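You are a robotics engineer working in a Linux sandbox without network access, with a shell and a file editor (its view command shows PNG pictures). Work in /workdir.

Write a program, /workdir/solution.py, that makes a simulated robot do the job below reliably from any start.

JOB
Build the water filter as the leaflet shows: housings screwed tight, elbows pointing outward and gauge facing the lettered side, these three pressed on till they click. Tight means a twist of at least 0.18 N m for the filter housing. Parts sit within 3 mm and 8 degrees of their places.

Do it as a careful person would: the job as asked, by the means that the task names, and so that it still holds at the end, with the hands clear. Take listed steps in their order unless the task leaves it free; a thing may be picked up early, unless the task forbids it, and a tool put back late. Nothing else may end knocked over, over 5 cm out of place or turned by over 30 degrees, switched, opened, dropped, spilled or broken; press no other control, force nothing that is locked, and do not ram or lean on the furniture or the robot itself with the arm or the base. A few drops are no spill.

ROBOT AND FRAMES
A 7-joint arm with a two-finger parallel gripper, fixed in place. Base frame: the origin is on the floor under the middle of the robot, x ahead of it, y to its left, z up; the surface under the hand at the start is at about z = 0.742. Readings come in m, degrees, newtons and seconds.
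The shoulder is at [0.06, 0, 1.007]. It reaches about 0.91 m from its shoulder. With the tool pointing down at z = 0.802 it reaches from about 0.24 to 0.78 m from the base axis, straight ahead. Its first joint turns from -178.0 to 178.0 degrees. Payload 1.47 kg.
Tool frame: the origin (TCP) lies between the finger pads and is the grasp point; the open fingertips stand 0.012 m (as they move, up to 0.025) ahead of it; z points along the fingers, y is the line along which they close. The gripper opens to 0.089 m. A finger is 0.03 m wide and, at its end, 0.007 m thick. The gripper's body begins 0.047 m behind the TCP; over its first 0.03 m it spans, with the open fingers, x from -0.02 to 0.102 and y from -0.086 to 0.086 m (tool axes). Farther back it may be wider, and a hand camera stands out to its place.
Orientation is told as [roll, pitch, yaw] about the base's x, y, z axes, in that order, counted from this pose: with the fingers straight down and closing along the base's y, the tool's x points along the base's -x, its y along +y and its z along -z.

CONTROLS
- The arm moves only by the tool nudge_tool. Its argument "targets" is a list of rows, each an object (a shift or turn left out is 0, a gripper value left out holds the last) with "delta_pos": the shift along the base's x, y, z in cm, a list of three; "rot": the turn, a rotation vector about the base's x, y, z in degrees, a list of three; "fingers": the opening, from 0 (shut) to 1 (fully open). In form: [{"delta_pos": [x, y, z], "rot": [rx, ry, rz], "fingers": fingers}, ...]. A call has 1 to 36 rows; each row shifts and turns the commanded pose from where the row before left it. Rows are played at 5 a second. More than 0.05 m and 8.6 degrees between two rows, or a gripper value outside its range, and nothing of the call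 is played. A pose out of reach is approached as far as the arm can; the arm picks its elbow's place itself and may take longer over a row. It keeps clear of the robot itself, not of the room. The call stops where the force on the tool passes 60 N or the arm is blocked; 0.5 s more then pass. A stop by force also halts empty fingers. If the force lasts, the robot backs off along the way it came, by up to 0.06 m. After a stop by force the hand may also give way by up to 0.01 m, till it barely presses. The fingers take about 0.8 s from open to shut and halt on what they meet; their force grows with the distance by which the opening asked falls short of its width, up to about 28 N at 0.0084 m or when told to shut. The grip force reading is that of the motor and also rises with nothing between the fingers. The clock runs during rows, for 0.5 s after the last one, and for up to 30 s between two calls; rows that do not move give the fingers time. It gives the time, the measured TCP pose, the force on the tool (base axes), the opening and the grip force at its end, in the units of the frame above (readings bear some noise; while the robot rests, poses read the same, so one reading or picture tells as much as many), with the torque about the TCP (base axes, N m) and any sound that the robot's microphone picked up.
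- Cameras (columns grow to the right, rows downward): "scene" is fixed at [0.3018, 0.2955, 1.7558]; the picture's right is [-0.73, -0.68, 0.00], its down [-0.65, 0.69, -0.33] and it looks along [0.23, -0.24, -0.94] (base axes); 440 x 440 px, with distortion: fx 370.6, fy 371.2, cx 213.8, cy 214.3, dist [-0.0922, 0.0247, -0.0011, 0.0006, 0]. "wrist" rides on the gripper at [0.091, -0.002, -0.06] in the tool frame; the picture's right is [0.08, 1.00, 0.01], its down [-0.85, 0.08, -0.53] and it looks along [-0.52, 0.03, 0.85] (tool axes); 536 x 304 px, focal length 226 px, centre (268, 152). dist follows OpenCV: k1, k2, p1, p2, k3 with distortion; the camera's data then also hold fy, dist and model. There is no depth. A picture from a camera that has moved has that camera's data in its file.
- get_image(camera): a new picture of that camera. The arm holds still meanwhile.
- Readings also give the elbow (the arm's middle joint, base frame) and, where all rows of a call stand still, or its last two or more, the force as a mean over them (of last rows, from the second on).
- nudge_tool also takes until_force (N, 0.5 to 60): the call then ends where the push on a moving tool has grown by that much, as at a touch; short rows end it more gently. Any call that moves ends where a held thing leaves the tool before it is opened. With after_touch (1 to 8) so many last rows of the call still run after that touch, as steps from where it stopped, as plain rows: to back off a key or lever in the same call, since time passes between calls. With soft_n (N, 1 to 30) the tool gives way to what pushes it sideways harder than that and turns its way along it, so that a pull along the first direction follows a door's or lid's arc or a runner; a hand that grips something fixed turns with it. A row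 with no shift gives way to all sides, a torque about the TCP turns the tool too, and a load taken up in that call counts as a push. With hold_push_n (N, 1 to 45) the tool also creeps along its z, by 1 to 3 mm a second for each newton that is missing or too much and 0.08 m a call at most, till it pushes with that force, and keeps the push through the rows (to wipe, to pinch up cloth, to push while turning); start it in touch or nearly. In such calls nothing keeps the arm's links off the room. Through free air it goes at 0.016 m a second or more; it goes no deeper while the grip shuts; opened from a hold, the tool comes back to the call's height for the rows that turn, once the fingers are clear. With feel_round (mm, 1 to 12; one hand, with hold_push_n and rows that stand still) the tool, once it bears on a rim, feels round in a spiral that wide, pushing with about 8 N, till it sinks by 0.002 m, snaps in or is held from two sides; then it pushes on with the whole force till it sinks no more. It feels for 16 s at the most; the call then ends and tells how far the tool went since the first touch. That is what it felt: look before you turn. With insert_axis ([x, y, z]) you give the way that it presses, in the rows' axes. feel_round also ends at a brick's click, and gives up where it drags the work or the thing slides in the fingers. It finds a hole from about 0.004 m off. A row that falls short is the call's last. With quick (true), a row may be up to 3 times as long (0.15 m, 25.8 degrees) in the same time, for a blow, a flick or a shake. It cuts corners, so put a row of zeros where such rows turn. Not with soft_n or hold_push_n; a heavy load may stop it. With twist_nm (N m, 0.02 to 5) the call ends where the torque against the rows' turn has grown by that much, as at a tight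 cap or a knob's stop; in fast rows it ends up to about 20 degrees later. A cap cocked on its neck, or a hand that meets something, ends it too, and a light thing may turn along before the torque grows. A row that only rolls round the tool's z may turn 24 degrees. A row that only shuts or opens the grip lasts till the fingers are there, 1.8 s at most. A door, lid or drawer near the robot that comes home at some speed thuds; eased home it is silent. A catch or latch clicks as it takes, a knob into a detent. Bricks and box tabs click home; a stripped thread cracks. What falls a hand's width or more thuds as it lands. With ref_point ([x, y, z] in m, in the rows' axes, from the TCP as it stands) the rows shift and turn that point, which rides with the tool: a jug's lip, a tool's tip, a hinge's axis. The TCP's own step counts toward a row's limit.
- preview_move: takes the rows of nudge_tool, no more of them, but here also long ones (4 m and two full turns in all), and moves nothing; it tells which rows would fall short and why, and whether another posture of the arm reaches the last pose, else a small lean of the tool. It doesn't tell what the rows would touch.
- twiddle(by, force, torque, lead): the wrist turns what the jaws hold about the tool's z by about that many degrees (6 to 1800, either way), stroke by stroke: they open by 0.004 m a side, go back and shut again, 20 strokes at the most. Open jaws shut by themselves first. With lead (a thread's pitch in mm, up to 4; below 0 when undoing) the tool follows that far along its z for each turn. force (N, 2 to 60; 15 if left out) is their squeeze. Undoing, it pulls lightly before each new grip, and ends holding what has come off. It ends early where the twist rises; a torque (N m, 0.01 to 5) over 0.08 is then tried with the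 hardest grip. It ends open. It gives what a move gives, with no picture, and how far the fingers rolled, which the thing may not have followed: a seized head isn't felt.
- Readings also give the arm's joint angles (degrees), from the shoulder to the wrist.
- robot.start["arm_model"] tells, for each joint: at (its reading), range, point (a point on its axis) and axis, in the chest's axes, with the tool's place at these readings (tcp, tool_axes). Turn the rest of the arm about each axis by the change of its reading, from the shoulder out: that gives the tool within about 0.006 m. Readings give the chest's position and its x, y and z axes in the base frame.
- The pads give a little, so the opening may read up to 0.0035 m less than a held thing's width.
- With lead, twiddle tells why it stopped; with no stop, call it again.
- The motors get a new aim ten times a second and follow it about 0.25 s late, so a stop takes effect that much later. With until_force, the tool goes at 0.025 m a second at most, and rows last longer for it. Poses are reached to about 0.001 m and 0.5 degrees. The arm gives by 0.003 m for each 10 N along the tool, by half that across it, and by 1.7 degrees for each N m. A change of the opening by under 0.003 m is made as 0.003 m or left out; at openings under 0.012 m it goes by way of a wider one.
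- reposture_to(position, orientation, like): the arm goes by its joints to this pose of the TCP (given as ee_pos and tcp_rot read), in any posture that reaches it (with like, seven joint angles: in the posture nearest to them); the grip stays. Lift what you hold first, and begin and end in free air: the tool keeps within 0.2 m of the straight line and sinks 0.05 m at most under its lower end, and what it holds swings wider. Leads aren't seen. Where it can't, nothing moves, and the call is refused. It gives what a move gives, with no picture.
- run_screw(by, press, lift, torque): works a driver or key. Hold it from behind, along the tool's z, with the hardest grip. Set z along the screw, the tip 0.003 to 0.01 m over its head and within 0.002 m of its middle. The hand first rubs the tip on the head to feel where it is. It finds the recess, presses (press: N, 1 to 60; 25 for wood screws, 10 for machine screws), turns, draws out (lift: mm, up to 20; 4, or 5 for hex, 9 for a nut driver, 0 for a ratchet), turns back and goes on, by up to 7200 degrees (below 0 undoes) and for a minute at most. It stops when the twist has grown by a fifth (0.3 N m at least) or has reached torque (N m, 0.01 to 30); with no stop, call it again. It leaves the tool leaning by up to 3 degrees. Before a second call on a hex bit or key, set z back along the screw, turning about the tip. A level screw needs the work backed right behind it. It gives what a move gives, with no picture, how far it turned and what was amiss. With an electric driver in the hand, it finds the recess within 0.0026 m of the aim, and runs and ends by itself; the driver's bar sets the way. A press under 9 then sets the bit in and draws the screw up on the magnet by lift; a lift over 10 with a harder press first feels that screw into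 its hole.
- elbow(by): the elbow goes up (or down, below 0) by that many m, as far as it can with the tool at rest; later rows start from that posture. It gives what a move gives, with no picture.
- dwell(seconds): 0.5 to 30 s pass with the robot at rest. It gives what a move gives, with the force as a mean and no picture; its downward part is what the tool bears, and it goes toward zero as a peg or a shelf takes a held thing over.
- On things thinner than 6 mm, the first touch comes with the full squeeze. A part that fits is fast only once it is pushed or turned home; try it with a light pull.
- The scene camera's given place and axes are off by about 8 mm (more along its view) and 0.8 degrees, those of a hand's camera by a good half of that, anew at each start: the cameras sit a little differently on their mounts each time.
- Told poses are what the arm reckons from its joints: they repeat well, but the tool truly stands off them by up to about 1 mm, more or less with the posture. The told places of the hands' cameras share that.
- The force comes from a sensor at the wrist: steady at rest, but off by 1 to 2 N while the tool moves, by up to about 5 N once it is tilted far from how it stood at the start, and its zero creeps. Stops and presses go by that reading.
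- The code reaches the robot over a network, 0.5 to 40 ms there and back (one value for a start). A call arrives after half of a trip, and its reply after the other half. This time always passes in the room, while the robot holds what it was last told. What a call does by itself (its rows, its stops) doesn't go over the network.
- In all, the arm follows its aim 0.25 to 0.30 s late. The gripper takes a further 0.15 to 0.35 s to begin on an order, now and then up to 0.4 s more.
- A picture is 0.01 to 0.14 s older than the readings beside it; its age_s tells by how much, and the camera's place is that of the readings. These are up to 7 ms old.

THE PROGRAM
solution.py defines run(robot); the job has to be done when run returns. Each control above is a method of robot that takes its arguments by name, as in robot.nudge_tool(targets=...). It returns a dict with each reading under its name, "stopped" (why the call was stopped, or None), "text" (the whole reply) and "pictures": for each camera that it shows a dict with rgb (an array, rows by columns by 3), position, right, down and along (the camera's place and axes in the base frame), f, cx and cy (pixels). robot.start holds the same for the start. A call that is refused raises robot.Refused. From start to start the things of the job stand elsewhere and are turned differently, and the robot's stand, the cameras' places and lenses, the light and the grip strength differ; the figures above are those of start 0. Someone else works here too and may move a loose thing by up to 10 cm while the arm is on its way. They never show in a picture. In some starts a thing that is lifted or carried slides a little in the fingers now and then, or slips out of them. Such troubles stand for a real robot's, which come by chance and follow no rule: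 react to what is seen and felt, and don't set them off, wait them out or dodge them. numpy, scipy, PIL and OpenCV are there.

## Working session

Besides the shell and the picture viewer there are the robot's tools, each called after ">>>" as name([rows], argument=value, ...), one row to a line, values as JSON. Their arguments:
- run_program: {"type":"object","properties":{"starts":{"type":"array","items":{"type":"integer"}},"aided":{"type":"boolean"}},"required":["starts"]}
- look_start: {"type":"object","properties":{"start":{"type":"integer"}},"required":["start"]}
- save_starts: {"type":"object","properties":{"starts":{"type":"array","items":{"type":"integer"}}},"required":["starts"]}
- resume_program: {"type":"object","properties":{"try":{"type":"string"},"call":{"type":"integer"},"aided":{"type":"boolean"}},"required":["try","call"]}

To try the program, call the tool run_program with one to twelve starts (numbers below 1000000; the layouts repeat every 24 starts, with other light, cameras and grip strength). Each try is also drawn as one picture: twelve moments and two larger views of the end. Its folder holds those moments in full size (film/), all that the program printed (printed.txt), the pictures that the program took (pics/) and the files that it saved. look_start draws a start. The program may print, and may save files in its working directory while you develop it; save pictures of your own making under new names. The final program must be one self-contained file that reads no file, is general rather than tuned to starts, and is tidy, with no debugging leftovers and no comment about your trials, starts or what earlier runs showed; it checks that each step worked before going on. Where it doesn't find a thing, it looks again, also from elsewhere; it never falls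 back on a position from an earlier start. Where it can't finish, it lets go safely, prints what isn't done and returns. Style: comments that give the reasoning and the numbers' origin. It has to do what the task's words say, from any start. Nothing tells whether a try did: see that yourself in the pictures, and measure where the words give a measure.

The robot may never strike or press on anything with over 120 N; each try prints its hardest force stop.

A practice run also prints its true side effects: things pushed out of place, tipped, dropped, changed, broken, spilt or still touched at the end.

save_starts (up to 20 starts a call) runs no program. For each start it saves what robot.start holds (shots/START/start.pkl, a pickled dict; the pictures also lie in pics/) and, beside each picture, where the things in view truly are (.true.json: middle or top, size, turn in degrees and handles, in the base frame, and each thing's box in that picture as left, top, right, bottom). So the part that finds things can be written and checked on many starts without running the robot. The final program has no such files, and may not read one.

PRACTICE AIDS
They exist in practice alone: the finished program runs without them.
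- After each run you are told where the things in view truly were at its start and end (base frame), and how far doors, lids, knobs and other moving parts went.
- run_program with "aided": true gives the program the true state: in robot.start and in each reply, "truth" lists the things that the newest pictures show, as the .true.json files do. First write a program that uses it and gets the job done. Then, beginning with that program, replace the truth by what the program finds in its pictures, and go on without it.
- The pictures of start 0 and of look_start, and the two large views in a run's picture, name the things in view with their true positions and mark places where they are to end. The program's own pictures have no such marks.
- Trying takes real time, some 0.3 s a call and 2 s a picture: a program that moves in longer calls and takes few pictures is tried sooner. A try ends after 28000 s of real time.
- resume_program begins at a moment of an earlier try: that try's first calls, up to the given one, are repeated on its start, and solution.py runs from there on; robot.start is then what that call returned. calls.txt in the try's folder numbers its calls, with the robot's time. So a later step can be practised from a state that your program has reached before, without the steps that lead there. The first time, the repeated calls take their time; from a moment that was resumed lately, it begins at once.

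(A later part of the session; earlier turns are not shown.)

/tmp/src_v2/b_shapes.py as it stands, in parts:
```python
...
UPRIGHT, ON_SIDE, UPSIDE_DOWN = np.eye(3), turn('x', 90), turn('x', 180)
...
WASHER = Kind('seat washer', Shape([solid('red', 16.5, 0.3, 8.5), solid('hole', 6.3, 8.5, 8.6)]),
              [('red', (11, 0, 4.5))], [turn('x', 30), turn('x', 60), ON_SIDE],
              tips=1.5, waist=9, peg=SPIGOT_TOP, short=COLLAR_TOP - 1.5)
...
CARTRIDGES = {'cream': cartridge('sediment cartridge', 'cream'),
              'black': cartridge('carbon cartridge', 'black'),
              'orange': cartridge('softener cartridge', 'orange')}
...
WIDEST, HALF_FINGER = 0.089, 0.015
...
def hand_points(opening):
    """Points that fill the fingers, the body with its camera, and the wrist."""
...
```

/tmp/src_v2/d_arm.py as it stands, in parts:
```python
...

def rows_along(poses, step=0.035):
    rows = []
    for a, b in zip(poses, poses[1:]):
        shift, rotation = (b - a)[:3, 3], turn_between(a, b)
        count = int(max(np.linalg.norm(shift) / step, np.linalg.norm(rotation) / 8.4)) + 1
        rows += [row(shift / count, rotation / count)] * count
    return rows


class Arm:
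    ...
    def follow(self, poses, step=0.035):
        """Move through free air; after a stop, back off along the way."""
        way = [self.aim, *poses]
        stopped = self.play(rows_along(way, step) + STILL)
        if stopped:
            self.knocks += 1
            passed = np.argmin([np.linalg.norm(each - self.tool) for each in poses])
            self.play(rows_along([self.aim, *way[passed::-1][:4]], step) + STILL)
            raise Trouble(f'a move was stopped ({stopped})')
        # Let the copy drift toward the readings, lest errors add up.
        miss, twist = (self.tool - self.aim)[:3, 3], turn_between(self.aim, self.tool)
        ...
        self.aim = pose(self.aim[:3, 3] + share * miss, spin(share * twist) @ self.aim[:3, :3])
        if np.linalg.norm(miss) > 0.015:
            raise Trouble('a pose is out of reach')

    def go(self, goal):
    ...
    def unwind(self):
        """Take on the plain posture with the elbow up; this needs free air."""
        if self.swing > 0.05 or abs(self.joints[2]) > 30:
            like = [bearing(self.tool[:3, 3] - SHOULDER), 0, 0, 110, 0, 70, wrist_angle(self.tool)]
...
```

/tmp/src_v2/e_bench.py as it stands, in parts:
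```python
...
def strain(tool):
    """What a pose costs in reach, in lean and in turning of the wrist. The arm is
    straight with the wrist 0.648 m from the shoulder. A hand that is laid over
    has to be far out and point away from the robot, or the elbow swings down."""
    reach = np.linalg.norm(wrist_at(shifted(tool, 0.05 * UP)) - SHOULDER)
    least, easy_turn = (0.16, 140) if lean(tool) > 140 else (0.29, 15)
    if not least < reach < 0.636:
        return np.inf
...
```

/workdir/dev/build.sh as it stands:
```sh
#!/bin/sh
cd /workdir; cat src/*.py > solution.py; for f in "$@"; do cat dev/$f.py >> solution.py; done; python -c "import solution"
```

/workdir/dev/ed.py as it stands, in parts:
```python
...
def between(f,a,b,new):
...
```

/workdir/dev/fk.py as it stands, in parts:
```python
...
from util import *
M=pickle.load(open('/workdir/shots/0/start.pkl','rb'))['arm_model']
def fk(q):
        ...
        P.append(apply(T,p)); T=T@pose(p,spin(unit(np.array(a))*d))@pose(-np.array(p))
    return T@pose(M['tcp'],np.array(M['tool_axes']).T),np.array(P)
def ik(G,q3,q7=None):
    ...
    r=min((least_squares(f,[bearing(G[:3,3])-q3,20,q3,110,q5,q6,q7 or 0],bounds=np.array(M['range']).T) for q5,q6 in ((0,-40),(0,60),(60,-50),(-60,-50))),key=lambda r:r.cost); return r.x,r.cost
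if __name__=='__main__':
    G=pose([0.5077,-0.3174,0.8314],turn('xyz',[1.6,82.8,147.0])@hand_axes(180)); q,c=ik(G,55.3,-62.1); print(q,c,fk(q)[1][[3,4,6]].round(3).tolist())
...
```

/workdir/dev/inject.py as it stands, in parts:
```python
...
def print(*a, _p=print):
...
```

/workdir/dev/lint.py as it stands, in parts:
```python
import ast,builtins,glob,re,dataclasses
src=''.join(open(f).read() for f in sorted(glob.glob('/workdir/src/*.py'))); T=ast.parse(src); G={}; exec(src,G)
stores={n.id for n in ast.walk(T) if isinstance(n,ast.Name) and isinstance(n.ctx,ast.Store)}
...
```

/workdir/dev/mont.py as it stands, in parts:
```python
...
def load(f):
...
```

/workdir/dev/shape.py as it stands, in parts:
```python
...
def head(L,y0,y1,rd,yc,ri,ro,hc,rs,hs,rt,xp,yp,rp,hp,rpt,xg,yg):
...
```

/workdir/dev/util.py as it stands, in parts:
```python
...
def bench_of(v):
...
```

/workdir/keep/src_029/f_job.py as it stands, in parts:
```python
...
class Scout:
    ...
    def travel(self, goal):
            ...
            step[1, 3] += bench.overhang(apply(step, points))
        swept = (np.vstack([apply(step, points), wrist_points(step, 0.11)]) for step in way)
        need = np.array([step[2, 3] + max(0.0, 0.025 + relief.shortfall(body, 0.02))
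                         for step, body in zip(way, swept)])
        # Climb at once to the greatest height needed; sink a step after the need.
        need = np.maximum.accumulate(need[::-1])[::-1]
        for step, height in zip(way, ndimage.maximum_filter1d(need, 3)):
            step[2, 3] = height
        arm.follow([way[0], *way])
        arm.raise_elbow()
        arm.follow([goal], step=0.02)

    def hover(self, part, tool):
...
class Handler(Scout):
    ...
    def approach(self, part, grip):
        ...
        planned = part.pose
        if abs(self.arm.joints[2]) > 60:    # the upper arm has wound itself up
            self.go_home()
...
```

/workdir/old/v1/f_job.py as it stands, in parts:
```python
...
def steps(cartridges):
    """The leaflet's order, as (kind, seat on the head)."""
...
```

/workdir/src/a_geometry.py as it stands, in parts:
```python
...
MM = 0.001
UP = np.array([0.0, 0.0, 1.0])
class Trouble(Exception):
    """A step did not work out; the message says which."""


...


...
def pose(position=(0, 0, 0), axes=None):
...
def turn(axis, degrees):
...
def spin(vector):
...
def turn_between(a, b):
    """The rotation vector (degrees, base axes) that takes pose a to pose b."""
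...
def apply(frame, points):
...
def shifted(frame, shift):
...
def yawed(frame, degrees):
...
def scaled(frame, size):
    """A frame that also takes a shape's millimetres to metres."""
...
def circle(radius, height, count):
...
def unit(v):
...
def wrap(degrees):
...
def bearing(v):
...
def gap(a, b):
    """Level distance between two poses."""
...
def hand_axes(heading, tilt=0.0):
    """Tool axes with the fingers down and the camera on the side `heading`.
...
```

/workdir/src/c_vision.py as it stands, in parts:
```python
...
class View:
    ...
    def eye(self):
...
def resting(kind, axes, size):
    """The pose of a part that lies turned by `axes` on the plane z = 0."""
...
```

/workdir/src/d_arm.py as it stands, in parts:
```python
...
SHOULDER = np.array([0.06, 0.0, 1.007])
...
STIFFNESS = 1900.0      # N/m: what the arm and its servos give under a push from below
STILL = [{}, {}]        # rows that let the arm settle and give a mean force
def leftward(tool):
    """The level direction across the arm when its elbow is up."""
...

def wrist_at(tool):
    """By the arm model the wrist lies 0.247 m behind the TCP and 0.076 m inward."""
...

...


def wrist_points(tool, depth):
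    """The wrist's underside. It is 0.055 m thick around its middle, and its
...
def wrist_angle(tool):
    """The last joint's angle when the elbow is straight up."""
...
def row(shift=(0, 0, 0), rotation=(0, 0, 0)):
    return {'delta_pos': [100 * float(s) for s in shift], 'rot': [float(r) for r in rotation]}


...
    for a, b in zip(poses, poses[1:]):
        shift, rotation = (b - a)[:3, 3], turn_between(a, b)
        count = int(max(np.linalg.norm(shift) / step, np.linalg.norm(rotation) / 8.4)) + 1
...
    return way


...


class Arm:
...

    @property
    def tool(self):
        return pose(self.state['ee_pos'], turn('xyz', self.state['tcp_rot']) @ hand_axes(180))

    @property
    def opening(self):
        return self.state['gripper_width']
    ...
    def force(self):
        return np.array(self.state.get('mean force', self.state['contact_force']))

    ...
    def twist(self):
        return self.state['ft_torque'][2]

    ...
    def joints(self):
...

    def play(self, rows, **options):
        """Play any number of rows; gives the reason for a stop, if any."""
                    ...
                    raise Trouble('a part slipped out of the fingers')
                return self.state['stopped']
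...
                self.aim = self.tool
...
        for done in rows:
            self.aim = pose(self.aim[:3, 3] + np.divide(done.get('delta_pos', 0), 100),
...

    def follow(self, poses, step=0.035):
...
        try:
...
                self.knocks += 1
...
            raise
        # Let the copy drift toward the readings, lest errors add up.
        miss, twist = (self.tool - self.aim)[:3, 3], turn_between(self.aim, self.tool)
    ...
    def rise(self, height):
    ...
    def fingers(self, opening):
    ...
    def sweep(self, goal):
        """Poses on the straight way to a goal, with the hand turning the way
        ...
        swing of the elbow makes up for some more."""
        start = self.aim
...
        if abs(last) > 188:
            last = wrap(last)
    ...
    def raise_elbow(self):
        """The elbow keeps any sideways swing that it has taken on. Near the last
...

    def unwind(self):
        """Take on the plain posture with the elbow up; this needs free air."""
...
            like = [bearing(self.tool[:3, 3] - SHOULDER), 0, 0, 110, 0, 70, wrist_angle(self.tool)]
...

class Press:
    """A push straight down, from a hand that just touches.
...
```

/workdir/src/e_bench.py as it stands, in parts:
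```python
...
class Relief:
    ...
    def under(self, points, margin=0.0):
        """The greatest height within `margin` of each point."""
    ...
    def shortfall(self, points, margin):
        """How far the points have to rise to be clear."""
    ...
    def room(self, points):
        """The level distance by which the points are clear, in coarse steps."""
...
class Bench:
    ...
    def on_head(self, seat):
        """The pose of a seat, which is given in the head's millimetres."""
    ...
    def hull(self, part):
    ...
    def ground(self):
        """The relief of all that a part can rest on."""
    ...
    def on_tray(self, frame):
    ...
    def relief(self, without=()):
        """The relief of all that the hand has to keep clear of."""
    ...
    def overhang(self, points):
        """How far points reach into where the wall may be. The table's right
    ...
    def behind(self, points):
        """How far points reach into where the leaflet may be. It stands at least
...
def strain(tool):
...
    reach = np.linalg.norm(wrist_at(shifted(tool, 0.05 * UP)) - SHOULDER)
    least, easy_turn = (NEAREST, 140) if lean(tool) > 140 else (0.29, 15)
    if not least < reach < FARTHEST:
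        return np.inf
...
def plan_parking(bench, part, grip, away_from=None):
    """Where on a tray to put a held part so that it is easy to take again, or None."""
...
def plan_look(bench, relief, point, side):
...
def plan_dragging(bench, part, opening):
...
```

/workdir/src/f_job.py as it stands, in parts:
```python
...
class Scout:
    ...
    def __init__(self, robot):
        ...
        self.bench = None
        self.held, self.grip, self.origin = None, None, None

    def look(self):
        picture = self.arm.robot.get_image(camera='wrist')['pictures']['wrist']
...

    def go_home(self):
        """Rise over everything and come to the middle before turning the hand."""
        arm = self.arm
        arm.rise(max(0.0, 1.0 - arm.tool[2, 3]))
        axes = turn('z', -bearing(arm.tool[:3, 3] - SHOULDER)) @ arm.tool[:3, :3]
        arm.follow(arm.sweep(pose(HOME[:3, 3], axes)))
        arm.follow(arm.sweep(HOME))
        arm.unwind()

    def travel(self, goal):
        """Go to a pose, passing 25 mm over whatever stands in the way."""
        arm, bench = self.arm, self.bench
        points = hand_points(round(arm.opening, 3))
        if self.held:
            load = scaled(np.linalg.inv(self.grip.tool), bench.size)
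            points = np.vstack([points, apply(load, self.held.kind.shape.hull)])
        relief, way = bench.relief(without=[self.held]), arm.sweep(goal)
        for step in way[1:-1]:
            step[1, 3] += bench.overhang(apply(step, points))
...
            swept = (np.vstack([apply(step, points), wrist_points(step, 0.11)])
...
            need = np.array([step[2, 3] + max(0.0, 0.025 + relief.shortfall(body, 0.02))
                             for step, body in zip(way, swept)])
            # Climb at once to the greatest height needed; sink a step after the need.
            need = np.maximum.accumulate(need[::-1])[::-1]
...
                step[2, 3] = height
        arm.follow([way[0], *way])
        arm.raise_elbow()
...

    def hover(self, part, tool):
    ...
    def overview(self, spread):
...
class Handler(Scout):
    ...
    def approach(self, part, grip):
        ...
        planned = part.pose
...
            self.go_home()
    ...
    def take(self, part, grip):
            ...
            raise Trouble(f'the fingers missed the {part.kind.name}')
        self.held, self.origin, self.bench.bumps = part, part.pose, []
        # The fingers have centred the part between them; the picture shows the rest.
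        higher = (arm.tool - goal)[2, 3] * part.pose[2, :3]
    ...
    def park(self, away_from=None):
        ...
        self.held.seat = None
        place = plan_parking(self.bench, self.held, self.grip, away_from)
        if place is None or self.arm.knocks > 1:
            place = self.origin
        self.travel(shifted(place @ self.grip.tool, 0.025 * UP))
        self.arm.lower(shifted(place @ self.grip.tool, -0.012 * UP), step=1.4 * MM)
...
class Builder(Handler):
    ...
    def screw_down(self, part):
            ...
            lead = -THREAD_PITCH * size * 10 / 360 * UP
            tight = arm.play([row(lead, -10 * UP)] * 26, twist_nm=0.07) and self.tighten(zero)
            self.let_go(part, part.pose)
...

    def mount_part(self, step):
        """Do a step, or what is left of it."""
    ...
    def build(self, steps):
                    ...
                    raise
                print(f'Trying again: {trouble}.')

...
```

```bash
cd /workdir && grep -h -B3 -A2 "at its end" runs/02[2-8]_*/log.txt runs/030*/log.txt | cut -c1-330; cat dev/ed.py; python - <<'E'
import re
def sub(p,a,b):
    p='/workdir/src/'+p; s=open(p).read(); assert s.count(a)==1,(p,a,s.count(a)); open(p,'w').write(s.replace(a,b))
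sub('a_geometry.py','''    """A step did not work out; the message says which."""
''','''    """A step did not work out; the message says which."""


class Blocked(Trouble):
    """The arm could not go the way that it was told."""
''')
sub('d_arm.py','''STIFFNESS = 1900.0 ''','''NEAREST, FARTHEST = 0.16, 0.636     # shoulder to wrist; the arm is straight at 0.648 m
STIFFNESS = 1900.0 ''')
sub('d_arm.py','''def wrist_points(tool, depth):''','''def within_reach(tool):
    """A pose, shifted level toward or from the shoulder if the arm can't take it."""
    wrist = wrist_at(tool) - SHOULDER
    level = np.hypot(*wrist[:2])
    least, most = np.sqrt(np.maximum(np.square([NEAREST, FARTHEST]) - wrist[2] ** 2, 0))
    return shifted(tool, (np.clip(level, least, most) / level - 1) * wrist * [1, 1, 0])


def wrist_points(tool, depth):''')
sub('d_arm.py','''def rows_along(poses, step=0.035):
    rows = []
    for a, b in zip(poses, poses[1:]):
        shift, rotation = (b - a)[:3, 3], turn_between(a, b)
        count = int(max(np.linalg.norm(shift) / step, np.linalg.norm(rotation) / 8.4)) + 1
        rows += [row(shift / count, rotation / count)] * count
    return rows
''','''def poses_along(poses, step):
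    """The way through poses, one row's worth at a time; a row turns by 8.6 degrees at most."""
    way = poses[:1]
    for a, b in zip(poses, poses[1:]):
        shift, rotation = (b - a)[:3, 3], turn_between(a, b)
        count = int(max(np.linalg.norm(shift) / step, np.linalg.norm(rotation) / 8.4)) + 1
        way += [pose(a[:3, 3] + t * shift, spin(t * rotation) @ a[:3, :3])
                for t in np.linspace(0, 1, count + 1)[1:]]
    return way


def rows_along(poses, step):
    way = poses_along(poses, step)
    return [row((b - a)[:3, 3], turn_between(a, b)) for a, b in zip(way, way[1:])]
''')
sub('d_arm.py','''    def play(self, rows, **options):''','''    @property
    def flipped(self):
        """The wrist may turn over as a tilted hand comes in line with the forearm."""
        return abs(self.joints[4]) > 90

    def play(self, rows, **options):''')
sub('d_arm.py','''                return self.state['stopped']
''','''                return self.state['stopped']
            if 'out of reach' in self.state['text']:
                self.aim = self.tool
                raise Blocked('a pose is out of reach')
''')
sub('d_arm.py','''        """Move through free air; after a stop, back off along the way."""
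        way = [self.aim, *poses]
        stopped = self.play(rows_along(way, step) + STILL)
        if stopped:
            self.knocks += 1
            passed = np.argmin([np.linalg.norm(each - self.tool) for each in poses])
            self.play(rows_along([self.aim, *way[passed::-1][:4]], step) + STILL)
            raise Trouble(f'a move was stopped ({stopped})')
''','''        """Move through free air, skirting the end of the arm's reach. Where the
        arm is blocked, it backs off along the way."""
        way = [self.aim, *map(within_reach, poses_along([self.aim, *poses], step)[1:])]
        try:
            if stopped := self.play(rows_along(way, step) + STILL):
                self.knocks += 1
                raise Blocked(f'a move was stopped ({stopped})')
        except Blocked:
            passed = np.argmin([np.linalg.norm(each - self.tool) for each in way[1:]])
            self.play(rows_along([self.aim, *way[passed::-1][:5]], step) + STILL)
            raise
''')
sub('d_arm.py','''        if np.linalg.norm(miss) > 0.015:
            raise Trouble('a pose is out of reach')
''','')
sub('d_arm.py','''        start = self.aim
        first = self.joints[6] + wrap(wrist_angle(start) - self.joints[6])
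        last = first + wrap(wrist_angle(goal) - first)
''','''        start = self.aim
        first = self.joints[6] + wrap(wrist_angle(start) + 180 * self.flipped - self.joints[6])
        last = first + wrap(wrist_angle(goal) - wrist_angle(start))
''')
sub('d_arm.py','''        if self.swing > 0.05 or abs(self.joints[2]) > 30:''','''        if self.swing > 0.05 or abs(self.joints[2]) > 30 or self.flipped:''')
sub('e_bench.py','''    """What a pose costs in reach, in lean and in turning of the wrist. The arm is
    straight with the wrist 0.648 m from the shoulder. A hand that is laid over
    has to be far out and point away from the robot, or the elbow swings down."""''','''    """What a pose costs in reach, in lean and in turning of the wrist. A hand that is
    laid over has to be far out and point away from the robot, or the elbow swings down."""''')
sub('e_bench.py','''(0.16, 140) if''','''(NEAREST, 140) if''')
sub('e_bench.py','''reach < 0.636:''','''reach < FARTHEST:''')
sub('f_job.py','''        swept = (np.vstack([apply(step, points), wrist_points(step, 0.11)]) for step in way)
        need = np.array([step[2, 3] + max(0.0, 0.025 + relief.shortfall(body, 0.02))
                         for step, body in zip(way, swept)])
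        # Climb at once to the greatest height needed; sink a step after the need.
        need = np.maximum.accumulate(need[::-1])[::-1]
        for step, height in zip(way, ndimage.maximum_filter1d(need, 3)):
            step[2, 3] = height
        arm.follow([way[0], *way])
        arm.raise_elbow()
        arm.follow([goal], step=0.02)
''','''        # Twice, since a higher way may be drawn inward, over other things.
        for span in (1, 3):
            swept = (np.vstack([apply(step, points), wrist_points(step, 0.11)])
                     for step in map(within_reach, way))
            need = np.array([step[2, 3] + max(0.0, 0.025 + relief.shortfall(body, 0.02))
                             for step, body in zip(way, swept)])
            # Climb at once to the greatest height needed; sink a step after the need.
            need = np.maximum.accumulate(need[::-1])[::-1]
            for step, height in zip(way, ndimage.maximum_filter1d(need, span)):
                step[2, 3] = height
        arm.follow([way[0], *way])
        arm.raise_elbow()
        arm.follow([way[-1], goal], step=0.02)
''')
sub('f_job.py','''        if abs(self.arm.joints[2]) > 60:    # the upper arm has wound itself up''','''        if abs(self.arm.joints[2]) > 60 or self.arm.flipped:    # the arm has wound itself up''')
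E
dev/build.sh && python dev/lint.py
cat >> solution.py <<'E'


def run(robot):
    b = Builder(robot); arm = b.arm
    show = lambda t: print(t, arm.state['t'], arm.state['ee_pos'], arm.state['tcp_rot'], arm.joints, flush=True)
    arm.play([row(rotation=8 * UP)] * 3 + STILL); show('backed')
    f = robot.reposture_to
    try: b.go_home()
    except Trouble as e: print(e, arm.state['text'][-300:])
    show('home')
    if arm.flipped:
        try: robot.reposture_to(position=arm.state['ee_pos'], orientation=arm.state['tcp_rot'], like=[0, 0, 0, 110, 0, 70, 0])
        except robot.Refused as e: print('REFUSED', e)
        arm.follow(arm.sweep(pose((0.55, 0, 1.1), hand_axes(0, 50)))); show('tilted'); arm.unwind(); show('unwound')
E
```

```text
   load v87 filter housing 0.93 slid [-0.3 -0.8 -0. ]  ERR [0.  1.6 0.8 0. ] tilt 0/0.1
  put_on filter housing (call 465)
  line_up filter housing (call 465)
    # 466 t865.0 nud 22  [0.5386, -0.3672, 1.0395] [0.1, -0.2, -99.9] F [-0.5, 0.0, -1.3] T [0.02, -0.09, 0.0] w 0.0364 27.4 q3,7 94.1 -143.7 ['out of reach, approached as far as the arm can: row 5 (row 5: joint 1 at its end (1 is at the shoulder); short by 0.009 m and 0.0 degrees)']
  !! line_up v87 call 466 score 0.93 a pose is out of reach
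  withdraw filter housing (call 466)
def sub(f,a,b,n=1):
    f=f'/workdir/src/{f}.py' if '/' not in f else f
    s=open(f).read(); assert s.count(a)>=1,(f,a); open(f,'w').write(s.replace(a,b) if n==0 else s.replace(a,b,n))
def between(f,a,b,new):
    f=f'/workdir/src/{f}.py' if '/' not in f else f
    s=open(f).read(); i=s.index(a); j=s.index(b,i) if b else len(s); open(f,'w').write(s[:i]+new+s[j:])
```

>>> resume_program(try="029_start21", call=716)

```text
start 21: the program ran to its end; ended at 1389 s after 8 calls; force stops 0; side effects: none; picture: runs/034_start21/film.png
truly, at the start (base frame, m): filter head middle [0.459, 0.021, 0.768], turned -88.0 degrees; seat washer middle [0.435, 0.404, 0.749], turned -65.0 degrees; end cap middle [0.51, 0.393, 0.751], turned 135.0 degrees; sediment cartridge middle [0.602, 0.379, 0.789], turned -106.0 degrees; seat washer middle [0.393, 0.327, 0.749], turned 23.0 degrees; end cap middle [0.475, 0.326, 0.751], turned -150.0 degrees; carbon cartridge middle [0.579, 0.217, 0.789], turned 103.0 degrees; seat washer middle [0.424, 0.253, 0.749], turned -89.0 degrees; end cap middle [0.487, 0.273, 0.751], turned 160.0 degrees; softener cartridge middle [0.557, 0.31, 0.789], turned 72.0 degrees; inlet elbow middle [0.398, -0.212, 0.76], turned -175.0 degrees; outlet elbow middle [0.378, -0.313, 0.76], turned -120.0 degrees; filter housing middle [0.529, -0.18, 0.808], turned -100.0 degrees; pressure gauge middle [0.463, -0.256, 0.772], turned 12.0 degrees; filter housing middle [0.532, -0.254, 0.808], turned 176.0 degrees; filter housing middle [0.525, -0.327, 0.808], turned 92.0 degrees
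truly, at the end (base frame, m): filter head middle [0.459, 0.021, 0.768], turned -88.0 degrees; sediment cartridge middle [0.474, 0.103, 0.823], turned -114.0 degrees; carbon cartridge middle [0.476, 0.022, 0.823], turned 85.0 degrees; softener cartridge middle [0.479, -0.059, 0.823], turned 16.0 degrees; inlet elbow middle [0.417, 0.143, 0.787], turned -88.0 degrees; outlet elbow middle [0.576, -0.305, 0.76], turned -92.0 degrees; filter housing middle [0.473, 0.103, 0.834], turned -173.0 degrees; pressure gauge middle [0.524, -0.2, 0.772], turned 60.0 degrees; filter housing middle [0.476, 0.022, 0.834], turned 113.0 degrees; filter housing middle [0.478, -0.059, 0.834], turned -111.0 degrees; water filter leaflet middle [0.825, -0.203, 0.873], turned -96.0 degrees; parts tray middle [0.488, -0.264, 0.747], turned -89.0 degrees
backed 1362.4 [0.5168, -0.1587, 0.8498] [-0.4, -5.1, 143.1] [16.1, 70.1, -79.8, 80.5, -113.2, -88.6, 155.5]
a pose is out of reach  -0.01]
gripper_width: 0.0429
grip_force: 0.1
joint angles: [9.0, 17.4, -13.6, 81.5, -174.6, -86.6, -166.9]
elbow: [0.1969, 0.0091, 1.2709]
joints allow a turn about the tool's z of: [360.0, 0.0]
chest position: [0.0001, 0.0001, 1.0069]
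chest axes: [[1.0, 0.0, 0.0], [0.0, 1.0, 0.0], [0.0, 0.0, 1.0]]
home 1380.2 [0.4495, 0.0004, 1.0589] [-0.2, -5.2, 162.2] [9.0, 17.4, -13.6, 81.5, -174.6, -86.6, -166.9]
tilted 1388.8 [0.5503, 0.0002, 1.1002] [0.0, 49.9, 179.9] [-5.1, -27.2, 5.6, 144.7, 7.4, 12.5, -5.3]
unwound 1388.8 [0.5503, 0.0002, 1.1002] [0.0, 49.9, 179.9] [-5.1, -27.2, 5.6, 144.7, 7.4, 12.5, -5.3]
```

```bash
cd /workdir && python - <<'E'
import sys; sys.path.insert(0,'dev')
from ed import *
sub('a_geometry','''class Blocked(Trouble):
    """The arm could not go the way that it was told."""''','''class OutOfReach(Trouble):
    """The arm was stretched, or a joint came to its end."""''')
sub('d_arm',"raise Blocked('a pose is out of reach')","raise OutOfReach('a pose is out of reach')")
between('d_arm','def wrist_at(tool):','def wrist_points','''def wrist_at(tool, flipped=False):
    """By the arm model the wrist lies 0.247 m behind the TCP and 0.076 m inward,
    or as far outward once it has turned over."""
    inward = unit(np.cross(leftward(tool), tool[:3, 2]))
    return tool[:3, 3] - 0.247 * tool[:3, 2] + (-0.076 if flipped else 0.076) * inward


''')
between('d_arm','    def follow(self','        # Let the copy drift','''    def within_reach(self, tool):
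        """A pose, shifted level toward or from the shoulder if the arm can't take it."""
        wrist = wrist_at(tool, self.flipped) - SHOULDER
        level = np.hypot(*wrist[:2])
        least, most = np.sqrt(np.maximum(np.square([NEAREST, FARTHEST]) - wrist[2] ** 2, 0))
        return shifted(tool, (np.clip(level, least, most) / level - 1) * wrist * [1, 1, 0])

    def follow(self, poses, step=0.035):
        """Move through free air, skirting the end of the arm's reach. Where the
        arm gets no farther, it backs off along the way."""
        way = [self.aim, *map(self.within_reach, poses_along([self.aim, *poses], step)[1:])]

        def back_off():
            passed = np.argmin([np.linalg.norm(each - self.tool) for each in way[1:]])
            self.play(rows_along([self.aim, *way[passed::-1][:5]], step) + STILL)

        try:
            stopped = self.play(rows_along(way, step) + STILL)
        except OutOfReach:
            back_off()
            raise
        if stopped:
            self.knocks += 1
            back_off()
            raise Trouble(f'a move was stopped ({stopped})')
''')
between('d_arm','    def unwind(self):','class Press','''    def unwind(self, position):
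        """If need be, go by the joints to the plain posture, with the elbow up and the
        camera outward, at a position straight ahead; this needs free air."""
        if self.swing > 0.05 or abs(self.joints[2]) > 30 or self.flipped:
            with contextlib.suppress(self.robot.Refused):
                self.state = self.robot.reposture_to(
                    position=position.tolist(), orientation=[0, 0, 180],
                    like=[0, 0, 0, 110, 0, 70, 0])
                self.aim = self.tool


''')
between('f_job','    def go_home(self):','        points = hand_points','''    def go_home(self):
        """Rise over everything and come to the middle before turning the hand."""
        arm = self.arm
        home = shifted(HOME, 0.12 * bool(self.held) * UP)   # a housing hangs that far down
        arm.rise(max(0.0, home[2, 3] - 0.06 - arm.tool[2, 3]))
        axes = turn('z', -bearing(arm.tool[:3, 3] - SHOULDER)) @ arm.tool[:3, :3]
        with contextlib.suppress(OutOfReach):   # up here, the joints can do the rest
            arm.follow(arm.sweep(pose(home[:3, 3], axes)))
        arm.unwind(home[:3, 3])
        arm.follow(arm.sweep(home))

    def travel(self, goal):
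        """Go to a pose; where the arm's posture doesn't lead there, from a fresh one."""
        try:
            self.pass_over(goal)
        except OutOfReach:
            self.go_home()
            self.pass_over(goal)

    def pass_over(self, goal):
        """Go to a pose, passing 25 mm over whatever stands in the way."""
        arm, bench = self.arm, self.bench
''')
sub('f_job','map(within_reach, way)','map(arm.within_reach, way)')
sub('f_job','''        self.held, self.grip, self.origin = None, None, None
''','''        self.held, self.grip, self.origin = None, None, None
        self.parking = False        # whether a place for the held part has been tried
''')
sub('f_job','''        self.held, self.origin, self.bench.bumps = part, part.pose, []
''','''        self.held, self.origin, self.parking, self.bench.bumps = part, part.pose, False, []
''')
sub('f_job','''        place = plan_parking(self.bench, self.held, self.grip, away_from)
        if place is None or self.arm.knocks > 1:
            place = self.origin
''','''        place = None if self.parking else plan_parking(self.bench, self.held, self.grip, away_from)
        place, self.parking = self.origin if place is None else place, True
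''')
E
dev/build.sh && python dev/lint.py; cat dev/util.py | head -50
```

```text
import sys,pickle,glob,time,os
sys.path.insert(0,'/workdir/dev')
os.environ['OMP_NUM_THREADS']='1'; os.environ['OPENBLAS_NUM_THREADS']='1'
from mont import mont
for f in sorted(glob.glob('/workdir/src/*.py')): exec(compile(open(f).read(),f,'exec'))
np.set_printoptions(precision=2,suppress=True,linewidth=170)
KINDS={k.name:k for k in [WASHER,CAP,HOUSING,GAUGE,INLET,OUTLET,*CARTRIDGES.values()]}
def crop(view,items,W=240,H=240,pad=14):
    uv=np.vstack([view.outline(s,f)[1] for s,f in items]) if items else np.zeros((0,2))
    box=uv if len(uv) and pad is not None else np.array([[0,0],[536,304.]]); pad=pad or 0
    c=(box.min(0)+box.max(0))/2; k=min(W/(np.ptp(box[:,0])+pad),H/(np.ptp(box[:,1])+pad))
    A=np.array([[-k,0,W/2+k*c[0]],[0,-k,H/2+k*c[1]]]); im=cv2.warpAffine(np.clip(view.rgb,0,255).astype(np.uint8),A,(W,H),flags=cv2.INTER_CUBIC)
    for q in uv@A[:,:2].T+A[:,2]: cv2.circle(im,tuple(np.round(q).astype(int).tolist()),1,(255,0,255),-1)
    return im
def true_pose(t,size):
    yaw=t['yaw']+(180 if 'inlet' in t['name'] else -90 if 'gauge' in t['name'] else 0)
    P=pose([*t['centre'][:2],t['foot_top_z'][0]],turn('z',yaw))
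    if 'elbow' in t['name']: P=P@pose([-4.8*size,0,0])
    if 'head' in t['name']: P=P@pose([0,-23.2*size,HEAD_HEIGHT*size])
    return P
def err(P,Q): return np.r_[(P-Q)[:3,3]*1e3,wrap(bearing(P[:3,0])-bearing(Q[:3,0]))].round(1)
from PIL import Image
def load_run(d):
    d=glob.glob(f'/workdir/runs/{d}')[-1]; V=pickle.load(open(d+'/views.pkl','rb'))['views']
    F=sorted(glob.glob(d+'/pics/*wrist*.png'),key=lambda f:(int(f.split('/')[-1].split('_')[0]),f))[-len(V):]
    assert len(F)==len(V),(len(F),len(V))
    for v,f in zip(V,F): v['file']=f
    return V
def view_of(v):
    return View(dict(v['pic'],rgb=np.array(Image.open(v['file']).convert('RGB'))),v['tool'],v['w'],v['mount'])
def bench_of(v):
    b=Bench(v['head'],v['size']); b.trays=v['trays']
    for n,P,s in v['parts']: p=Part(KINDS[n],P.copy()); p.seat=s; b.parts.append(p)
    return b
def zoom(w,shape,F,box,k,gain=1):
    x0,y0,x1,y1=box; A=np.array([[-k,0,k*x1],[0,-k,k*y1]],float)
    im=cv2.warpAffine(np.clip(w.rgb*gain,0,255).astype(np.uint8),A,(int(k*(x1-x0)),int(k*(y1-y0))),flags=cv2.INTER_CUBIC)
    pts,e,n,wt=w.find_edges(shape,F,3)
    for q in w.project(apply(F,pts))@A[:,:2].T+A[:,2]: cv2.circle(im,tuple(np.round(q).astype(int).tolist()),1,(255,0,255),-1)
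    for q in (e@A[:,:2].T+A[:,2])[wt>.1]: cv2.circle(im,tuple(np.round(q).astype(int).tolist()),1,(0,255,0),-1)
    return im
```

```bash
cd /workdir && cat > dev/kin.py <<'E'
# kin.py a b [lying] : whole job on a kinematic stand-in robot, shuffled layouts (seeds a..b); reports reach/posture/collision troubles
from util import *
import io, collections
M=pickle.load(open('/workdir/shots/0/start.pkl','rb'))['arm_model']
AX=unit(np.array(M['axis'])); PT=np.array(M['point']); AT=np.radians(M['at']); LIM=np.radians(M['range']); TC=pose(M['tcp'],Rotation.from_matrix(np.array(M['tool_axes']).T).as_matrix())
def fk(q):
    R=np.eye(3); t=np.array([0,0,1.007]); P=[]; A=[]
    for a,p,d in zip(AX,PT,q-AT):
        P.append(R@p+t); A.append(R@a); r=cv2.Rodrigues(a*d)[0]; t=t+R@(p-r@p); R=R@r
    return pose(t,R)@TC,np.array(P),np.array(A)
def ik(q,G):
    for _ in range(60):
        T,P,A=fk(q); e=np.r_[(G-T)[:3,3],.3*cv2.Rodrigues(G[:3,:3]@T[:3,:3].T)[0].ravel()]
        if np.linalg.norm(e)<1e-4: break
        J=np.vstack([np.cross(A,T[:3,3]-P).T,.3*A.T])
        for _ in range(3):
            d=J.T@np.linalg.solve(J@J.T+2e-4*np.eye(6),e); bad=((q<=LIM[:,0])&(d<0))|((q>=LIM[:,1])&(d>0))
            if not bad.any(): break
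            J[:,bad]=0
        q=np.clip(q+d*min(1,.1/max(abs(d).max(),1e-9)),*LIM.T)
    return q,np.linalg.norm(e)<2e-3
class Fake:
    class Refused(Exception): pass
    def __init__(s): s.q=ik(np.radians([0,0,0,110,0,70,0]),HOME)[0]; s.G=HOME; s.w=.089; s.b=None; s.note=collections.Counter(); s.n=0; s.worst={}; s.start=s.reply()
    def reply(s,text=''):
        T,P,_=fk(s.q); s.n+=1
        return {'ee_pos':T[:3,3],'tcp_rot':Rotation.from_matrix(T[:3,:3]@hand_axes(180).T).as_euler('xyz',degrees=True),'gripper_width':s.w,'grip_force':20*bool(s.b and (s.b.held or s.b.taking)),'contact_force':[0,0,0],'ft_torque':[0,0,0],'joint angles':np.degrees(s.q),'elbow':P[3],'stopped':None,'text':text}
    def check(s):
        b=s.b; B=b.bench; T,P,_=fk(s.q); pts=apply(T,hand_points(round(s.w,3)))
        if b.held: pts=np.vstack([pts,apply(scaled(T@np.linalg.inv(b.grip.tool),B.size),b.held.kind.shape.hull)])
        v={'wall':B.overhang(pts)-.012,'leaf':B.behind(pts[pts[:,2]<B.table+.27]).max(initial=-1)-.04,'wrist':s.rel.shortfall(P[4]+circle(.05,-.05,8),0),'elbow':B.table+.2-P[3,2],'armwall':B.overhang(P[3:5]-[0,.06,0])-.04}
        if s.free and gap(T,s.A)>.003 and gap(T,s.Z)>.003: v['hit']=s.rel.shortfall(pts,.005)
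        for k,x in v.items():
            if x>s.worst.get(k,(0,))[0]: s.worst[k]=(round(float(x),3),s.where)
    def nudge_tool(s,targets,**k):
        f=sys._getframe(2); N=[]
        while f and f.f_code.co_name not in('build','job'): N.append(f.f_code.co_name); f=f.f_back
        s.where=f'{s.n}:'+'<'.join(n for n in N if n not in('follow','go','pass_over','mount_part'))+':'+s.b.now; s.free='follow' in N; s.A=s.G; s.Z=shifted(s.G,np.sum([r.get('delta_pos',[0,0,0]) for r in targets],0)/100)
        moving=any('rot' in r for r in targets)
        if moving: s.rel=s.b.bench.relief([s.b.held])
        for r in targets:
            if 'fingers' in r: s.w=max(r['fingers']*WIDEST,s.b.taking)
            if 'rot' in r:
                assert np.linalg.norm(r['delta_pos'])<=5 and (np.linalg.norm(r['rot'])<=8.6 or 'twist_nm' in k)
                G=pose(s.G[:3,3]+np.array(r['delta_pos'])/100,spin(r['rot'])@s.G[:3,:3]); q,ok=ik(s.q,G)
                if not ok: s.note['short '+s.where+str(np.degrees(q).round().astype(int).tolist()).replace(' ','')]+=1; s.G=fk(s.q)[0]; return s.reply('out of reach')
                if abs(q[4])>1.57>abs(s.q[4]): s.note['flip']+=1
                s.q,s.G=q,G; s.check()
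        return s.reply()
    def elbow(s,by):
        for _ in range(80):
            T,P,A=fk(s.q); n=np.linalg.svd(np.vstack([np.cross(A,T[:3,3]-P).T,A.T]))[2][-1]
            c=[q for q,ok in (ik(np.clip(s.q+d*n,*LIM.T),s.G) for d in (.05,-.05)) if ok and fk(q)[1][3,2]>P[3,2]+1e-4]
            if not c: break
            s.q=c[0]
        return s.reply()
    def reposture_to(s,position,orientation,like):
        if np.linalg.norm(s.G[:3,3]-position)>.01: s.note['far reposture']+=1
        s.G=pose(position,hand_axes(0)); s.q=ik(np.radians(like),s.G)[0]; return s.reply()
class Dry(Builder):
    taking=0; now=''
    def look(s): return type('V',(),{'tool':s.arm.tool})
    def track_head(s,*a): pass
    track_loose=check_load=track_head
    def track_load(s,v,_): s.held.pose=v.tool@np.linalg.inv(s.grip.tool); return s.held.pose,1
    def take(s,p,g):
        s.arm.robot.note['takes']+=1; s.taking=g.width
        try: super().take(p,g)
        finally: s.taking=0
    def height_over_seat(s,p,v): p.pose=s.bench.on_head(p.seat); return 0
    def look_closer(s,part):
        B=s.bench; s.arm.fingers(0)
        for side in (-100,0,100):
            t=plan_look(B,B.relief(),B.hull(part).mean(0),side)
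            if t is not None: s.travel(t)
        return True
    def press_on(s,p,n): p.fast=True
    def screw_down(s,p):
        f=s.arm.play; s.arm.play=lambda r,**k: f(r,**k) or 'twist_nm' in k
        try: super().screw_down(p)
        finally: del s.arm.play
    def tighten(s,z): return True
    def mount_part(s,st): s.now=st.kind.name.replace(' ','_'); super().mount_part(st)
    def recover(s,st): s.withdraw(); s.overview(SPREADS[st.setbacks%3])
def benches():
    try: return pickle.load(open('/workdir/tmp/benches.pkl','rb'))
    except OSError: pass
    out=[next({k:v[k] for k in('head','size','trays','parts')} for v in pickle.load(open(f,'rb'))['views'] if v['parts'] and len(v['parts'])==15) for f in sorted(glob.glob('/workdir/runs/028*/views.pkl')+glob.glob('/workdir/runs/030*/views.pkl'))]
    pickle.dump(out,open('/workdir/tmp/benches.pkl','wb')); return out
def job(seed,lying):
    g=np.random.default_rng(seed); L=benches(); B=bench_of(L[seed%len(L)]); dy=g.uniform(-.11,.13)-B.head[1,3]; y0=B.head[1,3]
    D=[np.array([g.uniform(.45,.66)-t[:,0].mean(),dy,0]) for t in B.trays]; B.trays=[t+d for t,d in zip(B.trays,D)]
    B.head=shifted(B.head,[np.clip(g.uniform(.425,.63),*(np.mean(B.trays,(0,1))[0]+[-.12,.05]))-B.head[0,3],dy,0])
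    for p in B.parts: p.pose=yawed(shifted(p.pose,D[int(p.pose[1,3]<y0)]),g.uniform(0,360))
    r=Fake(); b=r.b=Dry(r); b.bench=B; steps=leaflet(CARTRIDGES.values()); out=io.StringIO(); end='ok'; k=g.integers(15); what=''
    with contextlib.redirect_stdout(out):
        try:
            b.overview(.05); b.build(steps[:k]); p=min((p for p in B.parts if p.kind is steps[k].kind and p.seat is None),key=lambda p:gap(p.pose,B.head)); rel=B.relief([p])
            for _ in range(300):
                at=p.pose[:3,3]+turn('z',g.uniform(0,360))[:,0]*g.uniform(.03,.1); at[2]=B.ground().under(at[None])[0]
                P=pose(at,turn('z',g.uniform(0,360)))@resting(p.kind,p.kind.rests[-1] if lying and p.kind is not WASHER else UPRIGHT,B.size)
                if rel.room(apply(scaled(P,B.size),p.kind.shape.hull)+MM*UP) and B.on_tray(P): p.pose=P; break
            what=f'{p.kind.name} {p.pose[:2,3]}'; b.build(steps)
        except Trouble as e: end=f'FAIL {b.now} {e}'
        b.stand_clear()
    said=collections.Counter(out.getvalue().replace('Trying again: ','').split('\n')[:-1]); t=r.note.pop('takes',0)
    if end!='ok' or said or r.note or r.worst: print(seed,end,'head',B.head[:2,3],'trays',np.mean(B.trays,1)[:,0],what,'takes',t,dict(said) or '',dict(list(r.note.items())[:4]) or '',r.worst or '',flush=True)
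if __name__=='__main__':
    for seed in range(int(sys.argv[1]),int(sys.argv[2])): job(seed,len(sys.argv)>3)
    print('done',*sys.argv[1:],round(time.process_time()))
E
(timeout 550 python dev/kin.py 0 20 > tmp/k1.txt 2>&1 &  timeout 550 python dev/kin.py 20 40 > tmp/k2.txt 2>&1; wait); cut -c1-520 tmp/k1.txt tmp/k2.txt
```

```text
5 FAIL seat_washer the seat washer does not come to stand right head [0.48 0.08] trays [0.62 0.56]  takes 2 {'the seat washer does not come to stand right.': 8}  
12 FAIL seat_washer the seat washer does not come to stand right head [ 0.46 -0.05] trays [0.65 0.49]  takes 2 {'the seat washer does not come to stand right.': 8}  
24 FAIL seat_washer the seat washer does not come to stand right head [ 0.53 -0.03] trays [0.54 0.57]  takes 2 {'the seat washer does not come to stand right.': 8}  
31 FAIL seat_washer the seat washer does not come to stand right head [0.52 0.11] trays [0.46 0.59]  takes 2 {'the seat washer does not come to stand right.': 8}  
```

```bash
cd /workdir && python - <<'E'
import sys; sys.path.insert(0,'dev')
from ed import *
sub('/workdir/dev/kin.py',"    def press_on(s,p,n)","    def drag_clear(s,p): d=plan_dragging(s.bench,p,.045)[1]; super().drag_clear(p); p.pose=shifted(p.pose,d)\n    def press_on(s,p,n)")
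E
nohup python dev/kin.py 40 120 > tmp/k1.txt 2>&1 &
cd /workdir; nohup python dev/kin.py 200 260 lying > tmp/k2.txt 2>&1 &
cd /workdir; cat dev/t18.py dev/cr; grep -v "^    #" runs/030_start13/log.txt | awk '/mount_part inlet/,0' | cut -c1-130 | grep -v -E "^  (line_up|approach|fetch|views|overview|go_home|withdraw|let_go)" | head -90
```

```text
# true lateral error of each first insertion (mm; x toward the camera)
from util import *
import re
from collections import defaultdict
S=defaultdict(list)
for r in sys.argv[1:]:
    V=load_run(r)
    for t in open(f'runs/{r}/log.txt').read().split('\n  put_on ')[1:]:
        t=t.split('\n> ')[0]; name=t[:t.index(' (')]
        k=t.find("{'until_force': 10}"); m=re.search(r'   seat v(\d+)',t)
        if k<0 or not m: continue
        a=V[int(re.findall(r'load v(\d+)',t[:k])[-1])]; b=V[int(m[1])]
        p=np.array(eval(re.findall(r'nud \d+  (\[.*?\])',t[:k])[-1])); q=np.array(eval(re.search(r'\} (\[.*?\])',t[k:])[1]))
        c=[min((x for x in v['truth'] if x['name']==name),key=lambda x:np.linalg.norm(p[:2]-x['centre'][:2]),default=None) for v in (a,b)]
        if None in c: continue
        e=(np.array(c[0]['centre'])+p-a['tool'][:3,3]-c[1]['centre'])@turn('z',heading_of(a['tool']))*1e3
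        tilt=re.search(r'load v.*tilt (\d+)',t[k:]); n=t.count("{'until_force': 10}")
        S[name.split()[-1]].append(e[:2])
        if n>1 or (tilt and int(tilt[1])>4): print(r[-2:],name,e[:2],'tries',n,'tilt',tilt and tilt[1],'drift',((q-p)@turn('z',heading_of(a['tool']))*1e3)[:2],'size %.2f'%(a['size']*1e3))
for k,v in S.items(): v=np.array(v); print(k,len(v),'mean',v.mean(0),'sd',v.std(0),'max',abs(v).max(0))
#!/usr/bin/env python
# crops of the part at hand: cr RUN:i,j ...
import sys; sys.path.insert(0,'/workdir/dev')
from util import *
ims=[]
for a in sys.argv[1:]:
    r,I=a.split(':'); V=load_run(r)
    for i in map(int,I.split(',')):
        v=V[i]; w=view_of(v); b=bench_of(v)
        if v['held'] is not None: b.parts[v['held']].pose=w.tool@np.linalg.inv(v['grip'][0])
        p=b.parts[v['held']] if v['held'] is not None else min(b.parts,key=lambda p:np.linalg.norm(b.hull(p)-w.tool[:3,3],axis=1).min())
        ims.append(crop(w,[(b.seen(p),scaled(p.pose,b.size))],220,200,30))
        c=w.project(apply(scaled(p.pose,b.size),circle(10,p.kind.height,4))).round().astype(int); print(r,i,w.soft[c[:,1],c[:,0]].round().astype(int).tolist(),w.hue[c[:,1],c[:,0]].round())
ims+=[0*ims[0]]*(-len(ims)%min(5,len(ims)))
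Image.fromarray(np.vstack([np.hstack(ims[i:i+5]) for i in range(0,len(ims),5)])).save('/workdir/tmp/m.png')
> mount_part inlet elbow (call 568)
   loose v108 inlet elbow 1.00 moved [-0.8 -0.2  0.1]  ERR [-1.7 -0.2 -0.3  0.7] tilt 0/0.0
  take inlet elbow (call 572)
   grip heading 19 tilt -16 w 29.5 tips [ 4.7 -0.  15.9]
   load v109 inlet elbow 0.95 slid [ 0. -0. -0.]  ERR [-2.1 -0.3  0.7  0.7] tilt 0/0.1
  put_on inlet elbow (call 576)
   load v110 inlet elbow 0.92 slid [-2.6 -0.  -0.7]  ERR [3.2 0.  0.5 0.5] tilt 2/0.2
   head v110 0.92 moved [-0.5 -0.1  0.1]  ERR [-0.9  0.5  0.5 -0.3] tilt 0/0.0
  click_home inlet elbow (call 583)
  inspect inlet elbow (call 583)
   head v111 0.97 moved [-0.3 -0.2  0.1]  ERR [-1.2  0.3  0.5 -0.2] tilt 0/0.0
   seat v111 inlet elbow 0.89 height 1.2  ERR [-1.4 -0.5 -0.3 -2.3] tilt 0/0.0
  press_on inlet elbow (call 586)
> mount_part outlet elbow (call 602)
   loose v112 outlet elbow 0.93 moved [-0.5  0.7 -0. ]  ERR [-1.   1.2  0.   0.9] tilt 0/0.0
  take outlet elbow (call 606)
   grip heading -33 tilt -8 w 29.5 tips [ 4.7  0.  13.9]
   load v113 outlet elbow 0.95 slid [-0.4 -0.1  0. ]  ERR [-0.8  1.5  1.1  1.1] tilt 0/0.2
  put_on outlet elbow (call 610)
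   load v114 outlet elbow 0.66 slid [-2.3 -0.3 -0.3]  ERR [0.8 0.6 0.9 2. ] tilt 0/0.1
   head v114 0.98 moved [-0.2  0.  -0. ]  ERR [-1.4  0.4  0.5 -0.2] tilt 0/0.0
  click_home outlet elbow (call 617)
  inspect outlet elbow (call 617)
   head v115 0.96 moved [-0.  -0.1  0. ]  ERR [-1.4  0.3  0.5 -0.2] tilt 0/0.0
   seat v115 outlet elbow 0.64 height 2.0  ERR [-1.4  0.1  0.4 -0.1] tilt 0/0.0
  press_on outlet elbow (call 620)
> mount_part pressure gauge (call 637)
   loose v116 pressure gauge 0.85 moved [-0.1  0.4  0.1]  ERR [-0.3  0.7 -0.9 -0.8] tilt 0/0.0
  take pressure gauge (call 641)
   grip heading 27 tilt -8 w 38.4 tips [ 0.   0.  23.7]
   load v117 pressure gauge 0.86 slid [-0.7 -0.4  0.1]  ERR [0.3 0.6 0.1 0. ] tilt 0/0.1
  put_on pressure gauge (call 645)
   load v118 pressure gauge 0.72 slid [-1.6 -0.  -0.7]  ERR [-0.7  0.6  1.9 -0.2] tilt 5/0.3
   head v118 0.95 moved [0.1 0.1 0. ]  ERR [-1.3  0.4  0.5 -0.2] tilt 0/0.0
   load v119 pressure gauge 0.70 slid [-1.   0.1  0.3]  ERR [-1.3  1.1  1.1 -0.2] tilt 5/0.3
   head v119 0.94 moved [-0.1  0.1  0. ]  ERR [-1.4  0.5  0.5 -0.1] tilt 0/0.0
   load v120 pressure gauge 0.71 slid [-0.6 -0.  -0.5]  ERR [-1.2  0.8  1.6 -0.2] tilt 5/0.3
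   head v120 0.95 moved [-0.1 -0.  -0. ]  ERR [-1.4  0.5  0.5 -0.1] tilt 0/0.0
   load v121 pressure gauge 0.68 slid [0.1 0.1 0.4]  ERR [-2.3  1.4  0.4 -0.2] tilt 5/0.2
   head v121 0.94 moved [0.2 0.1 0. ]  ERR [-1.3  0.6  0.5 -0.1] tilt 0/0.0
   load v122 pressure gauge 0.70 slid [-0.2 -0.2  0.1]  ERR [-2.2  0.8  0.7 -0.2] tilt 5/0.2
   head v122 0.95 moved [-0.1 -0.   0. ]  ERR [-1.4  0.6  0.5 -0.1] tilt 0/0.0
   load v123 pressure gauge 0.69 slid [0.1 0.1 0. ]  ERR [-1.9  0.8  1.6 -0.2] tilt 5/0.2
   head v123 0.95 moved [ 0.2  0.  -0. ]  ERR [-1.2  0.6  0.5 -0.1] tilt 0/0.0
   load v124 pressure gauge 0.68 slid [-0.4  0.  -0.2]  ERR [-1.6  1.   1.6 -0.2] tilt 4/0.4
   head v124 0.94 moved [-0.2 -0.1 -0.1]  ERR [-1.4  0.5  0.5 -0.2] tilt 0/0.0
  !! put_on v124 call 681 score 0.94 the pressure gauge does not go onto its seat
  recover pressure gauge (call 681)
  park pressure gauge (call 682)
  take_stock  (call 707)
  mount_part pressure gauge (call 707)
   loose v133 pressure gauge 0.87 moved [0.3 0.  0.1]  ERR [-0.9  0.2 -0.5  0.2] tilt 0/0.0
  take pressure gauge (call 712)
   grip heading -30 tilt -8 w 38.4 tips [ 0.   0.  23.7]
   load v134 pressure gauge 0.86 slid [-0.4  0.1  0.1]  ERR [0.4 0.1 0.5 0.1] tilt 0/0.1
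  put_on pressure gauge (call 716)
   load v135 pressure gauge 0.75 slid [-1.3 -0.4 -0.9]  ERR [-0.6 -0.2  1.5 -0.3] tilt 4/0.2
   head v135 0.95 moved [ 0.3 -0.1 -0.1]  ERR [-1.2  0.3  0.5 -0.1] tilt 0/0.0
   load v136 pressure gauge 0.73 slid [-0.5  0.1  0.3]  ERR [-1.7 -0.3  0.9 -0.2] tilt 4/0.3
   head v136 0.94 moved [-0.   0.2 -0. ]  ERR [-1.3  0.5  0.5 -0.1] tilt 0/0.0
   load v137 pressure gauge 0.72 slid [-0.5  0.3 -0.2]  ERR [-1.6 -0.9  0.8 -0.2] tilt 4/0.1
   head v137 0.95 moved [0.  0.1 0. ]  ERR [-1.2  0.6  0.5 -0.1] tilt 0/0.0
   load v138 pressure gauge 0.75 slid [-0.1 -0.4  0.2]  ERR [-1.9 -0.1  0.7 -0.2] tilt 4/0.1
   head v138 0.95 moved [ 0.1 -0.2 -0. ]  ERR [-1.1  0.4  0.5 -0.1] tilt 0/0.0
  click_home pressure gauge (call 738)
  inspect pressure gauge (call 738)
   head v139 0.95 moved [-0.3  0.  -0. ]  ERR [-1.4  0.4  0.5 -0.1] tilt 0/0.0
   seat v139 pressure gauge 0.87 height 1.1  ERR [-0.8 -0.3 -0.5 -1.2] tilt 0/0.0
  press_on pressure gauge (call 741)
  stand_clear  (call 750)
END calls 754 pictures 140 cpu 91 lowest elbow (1.1692, 181) q3 71.0
```

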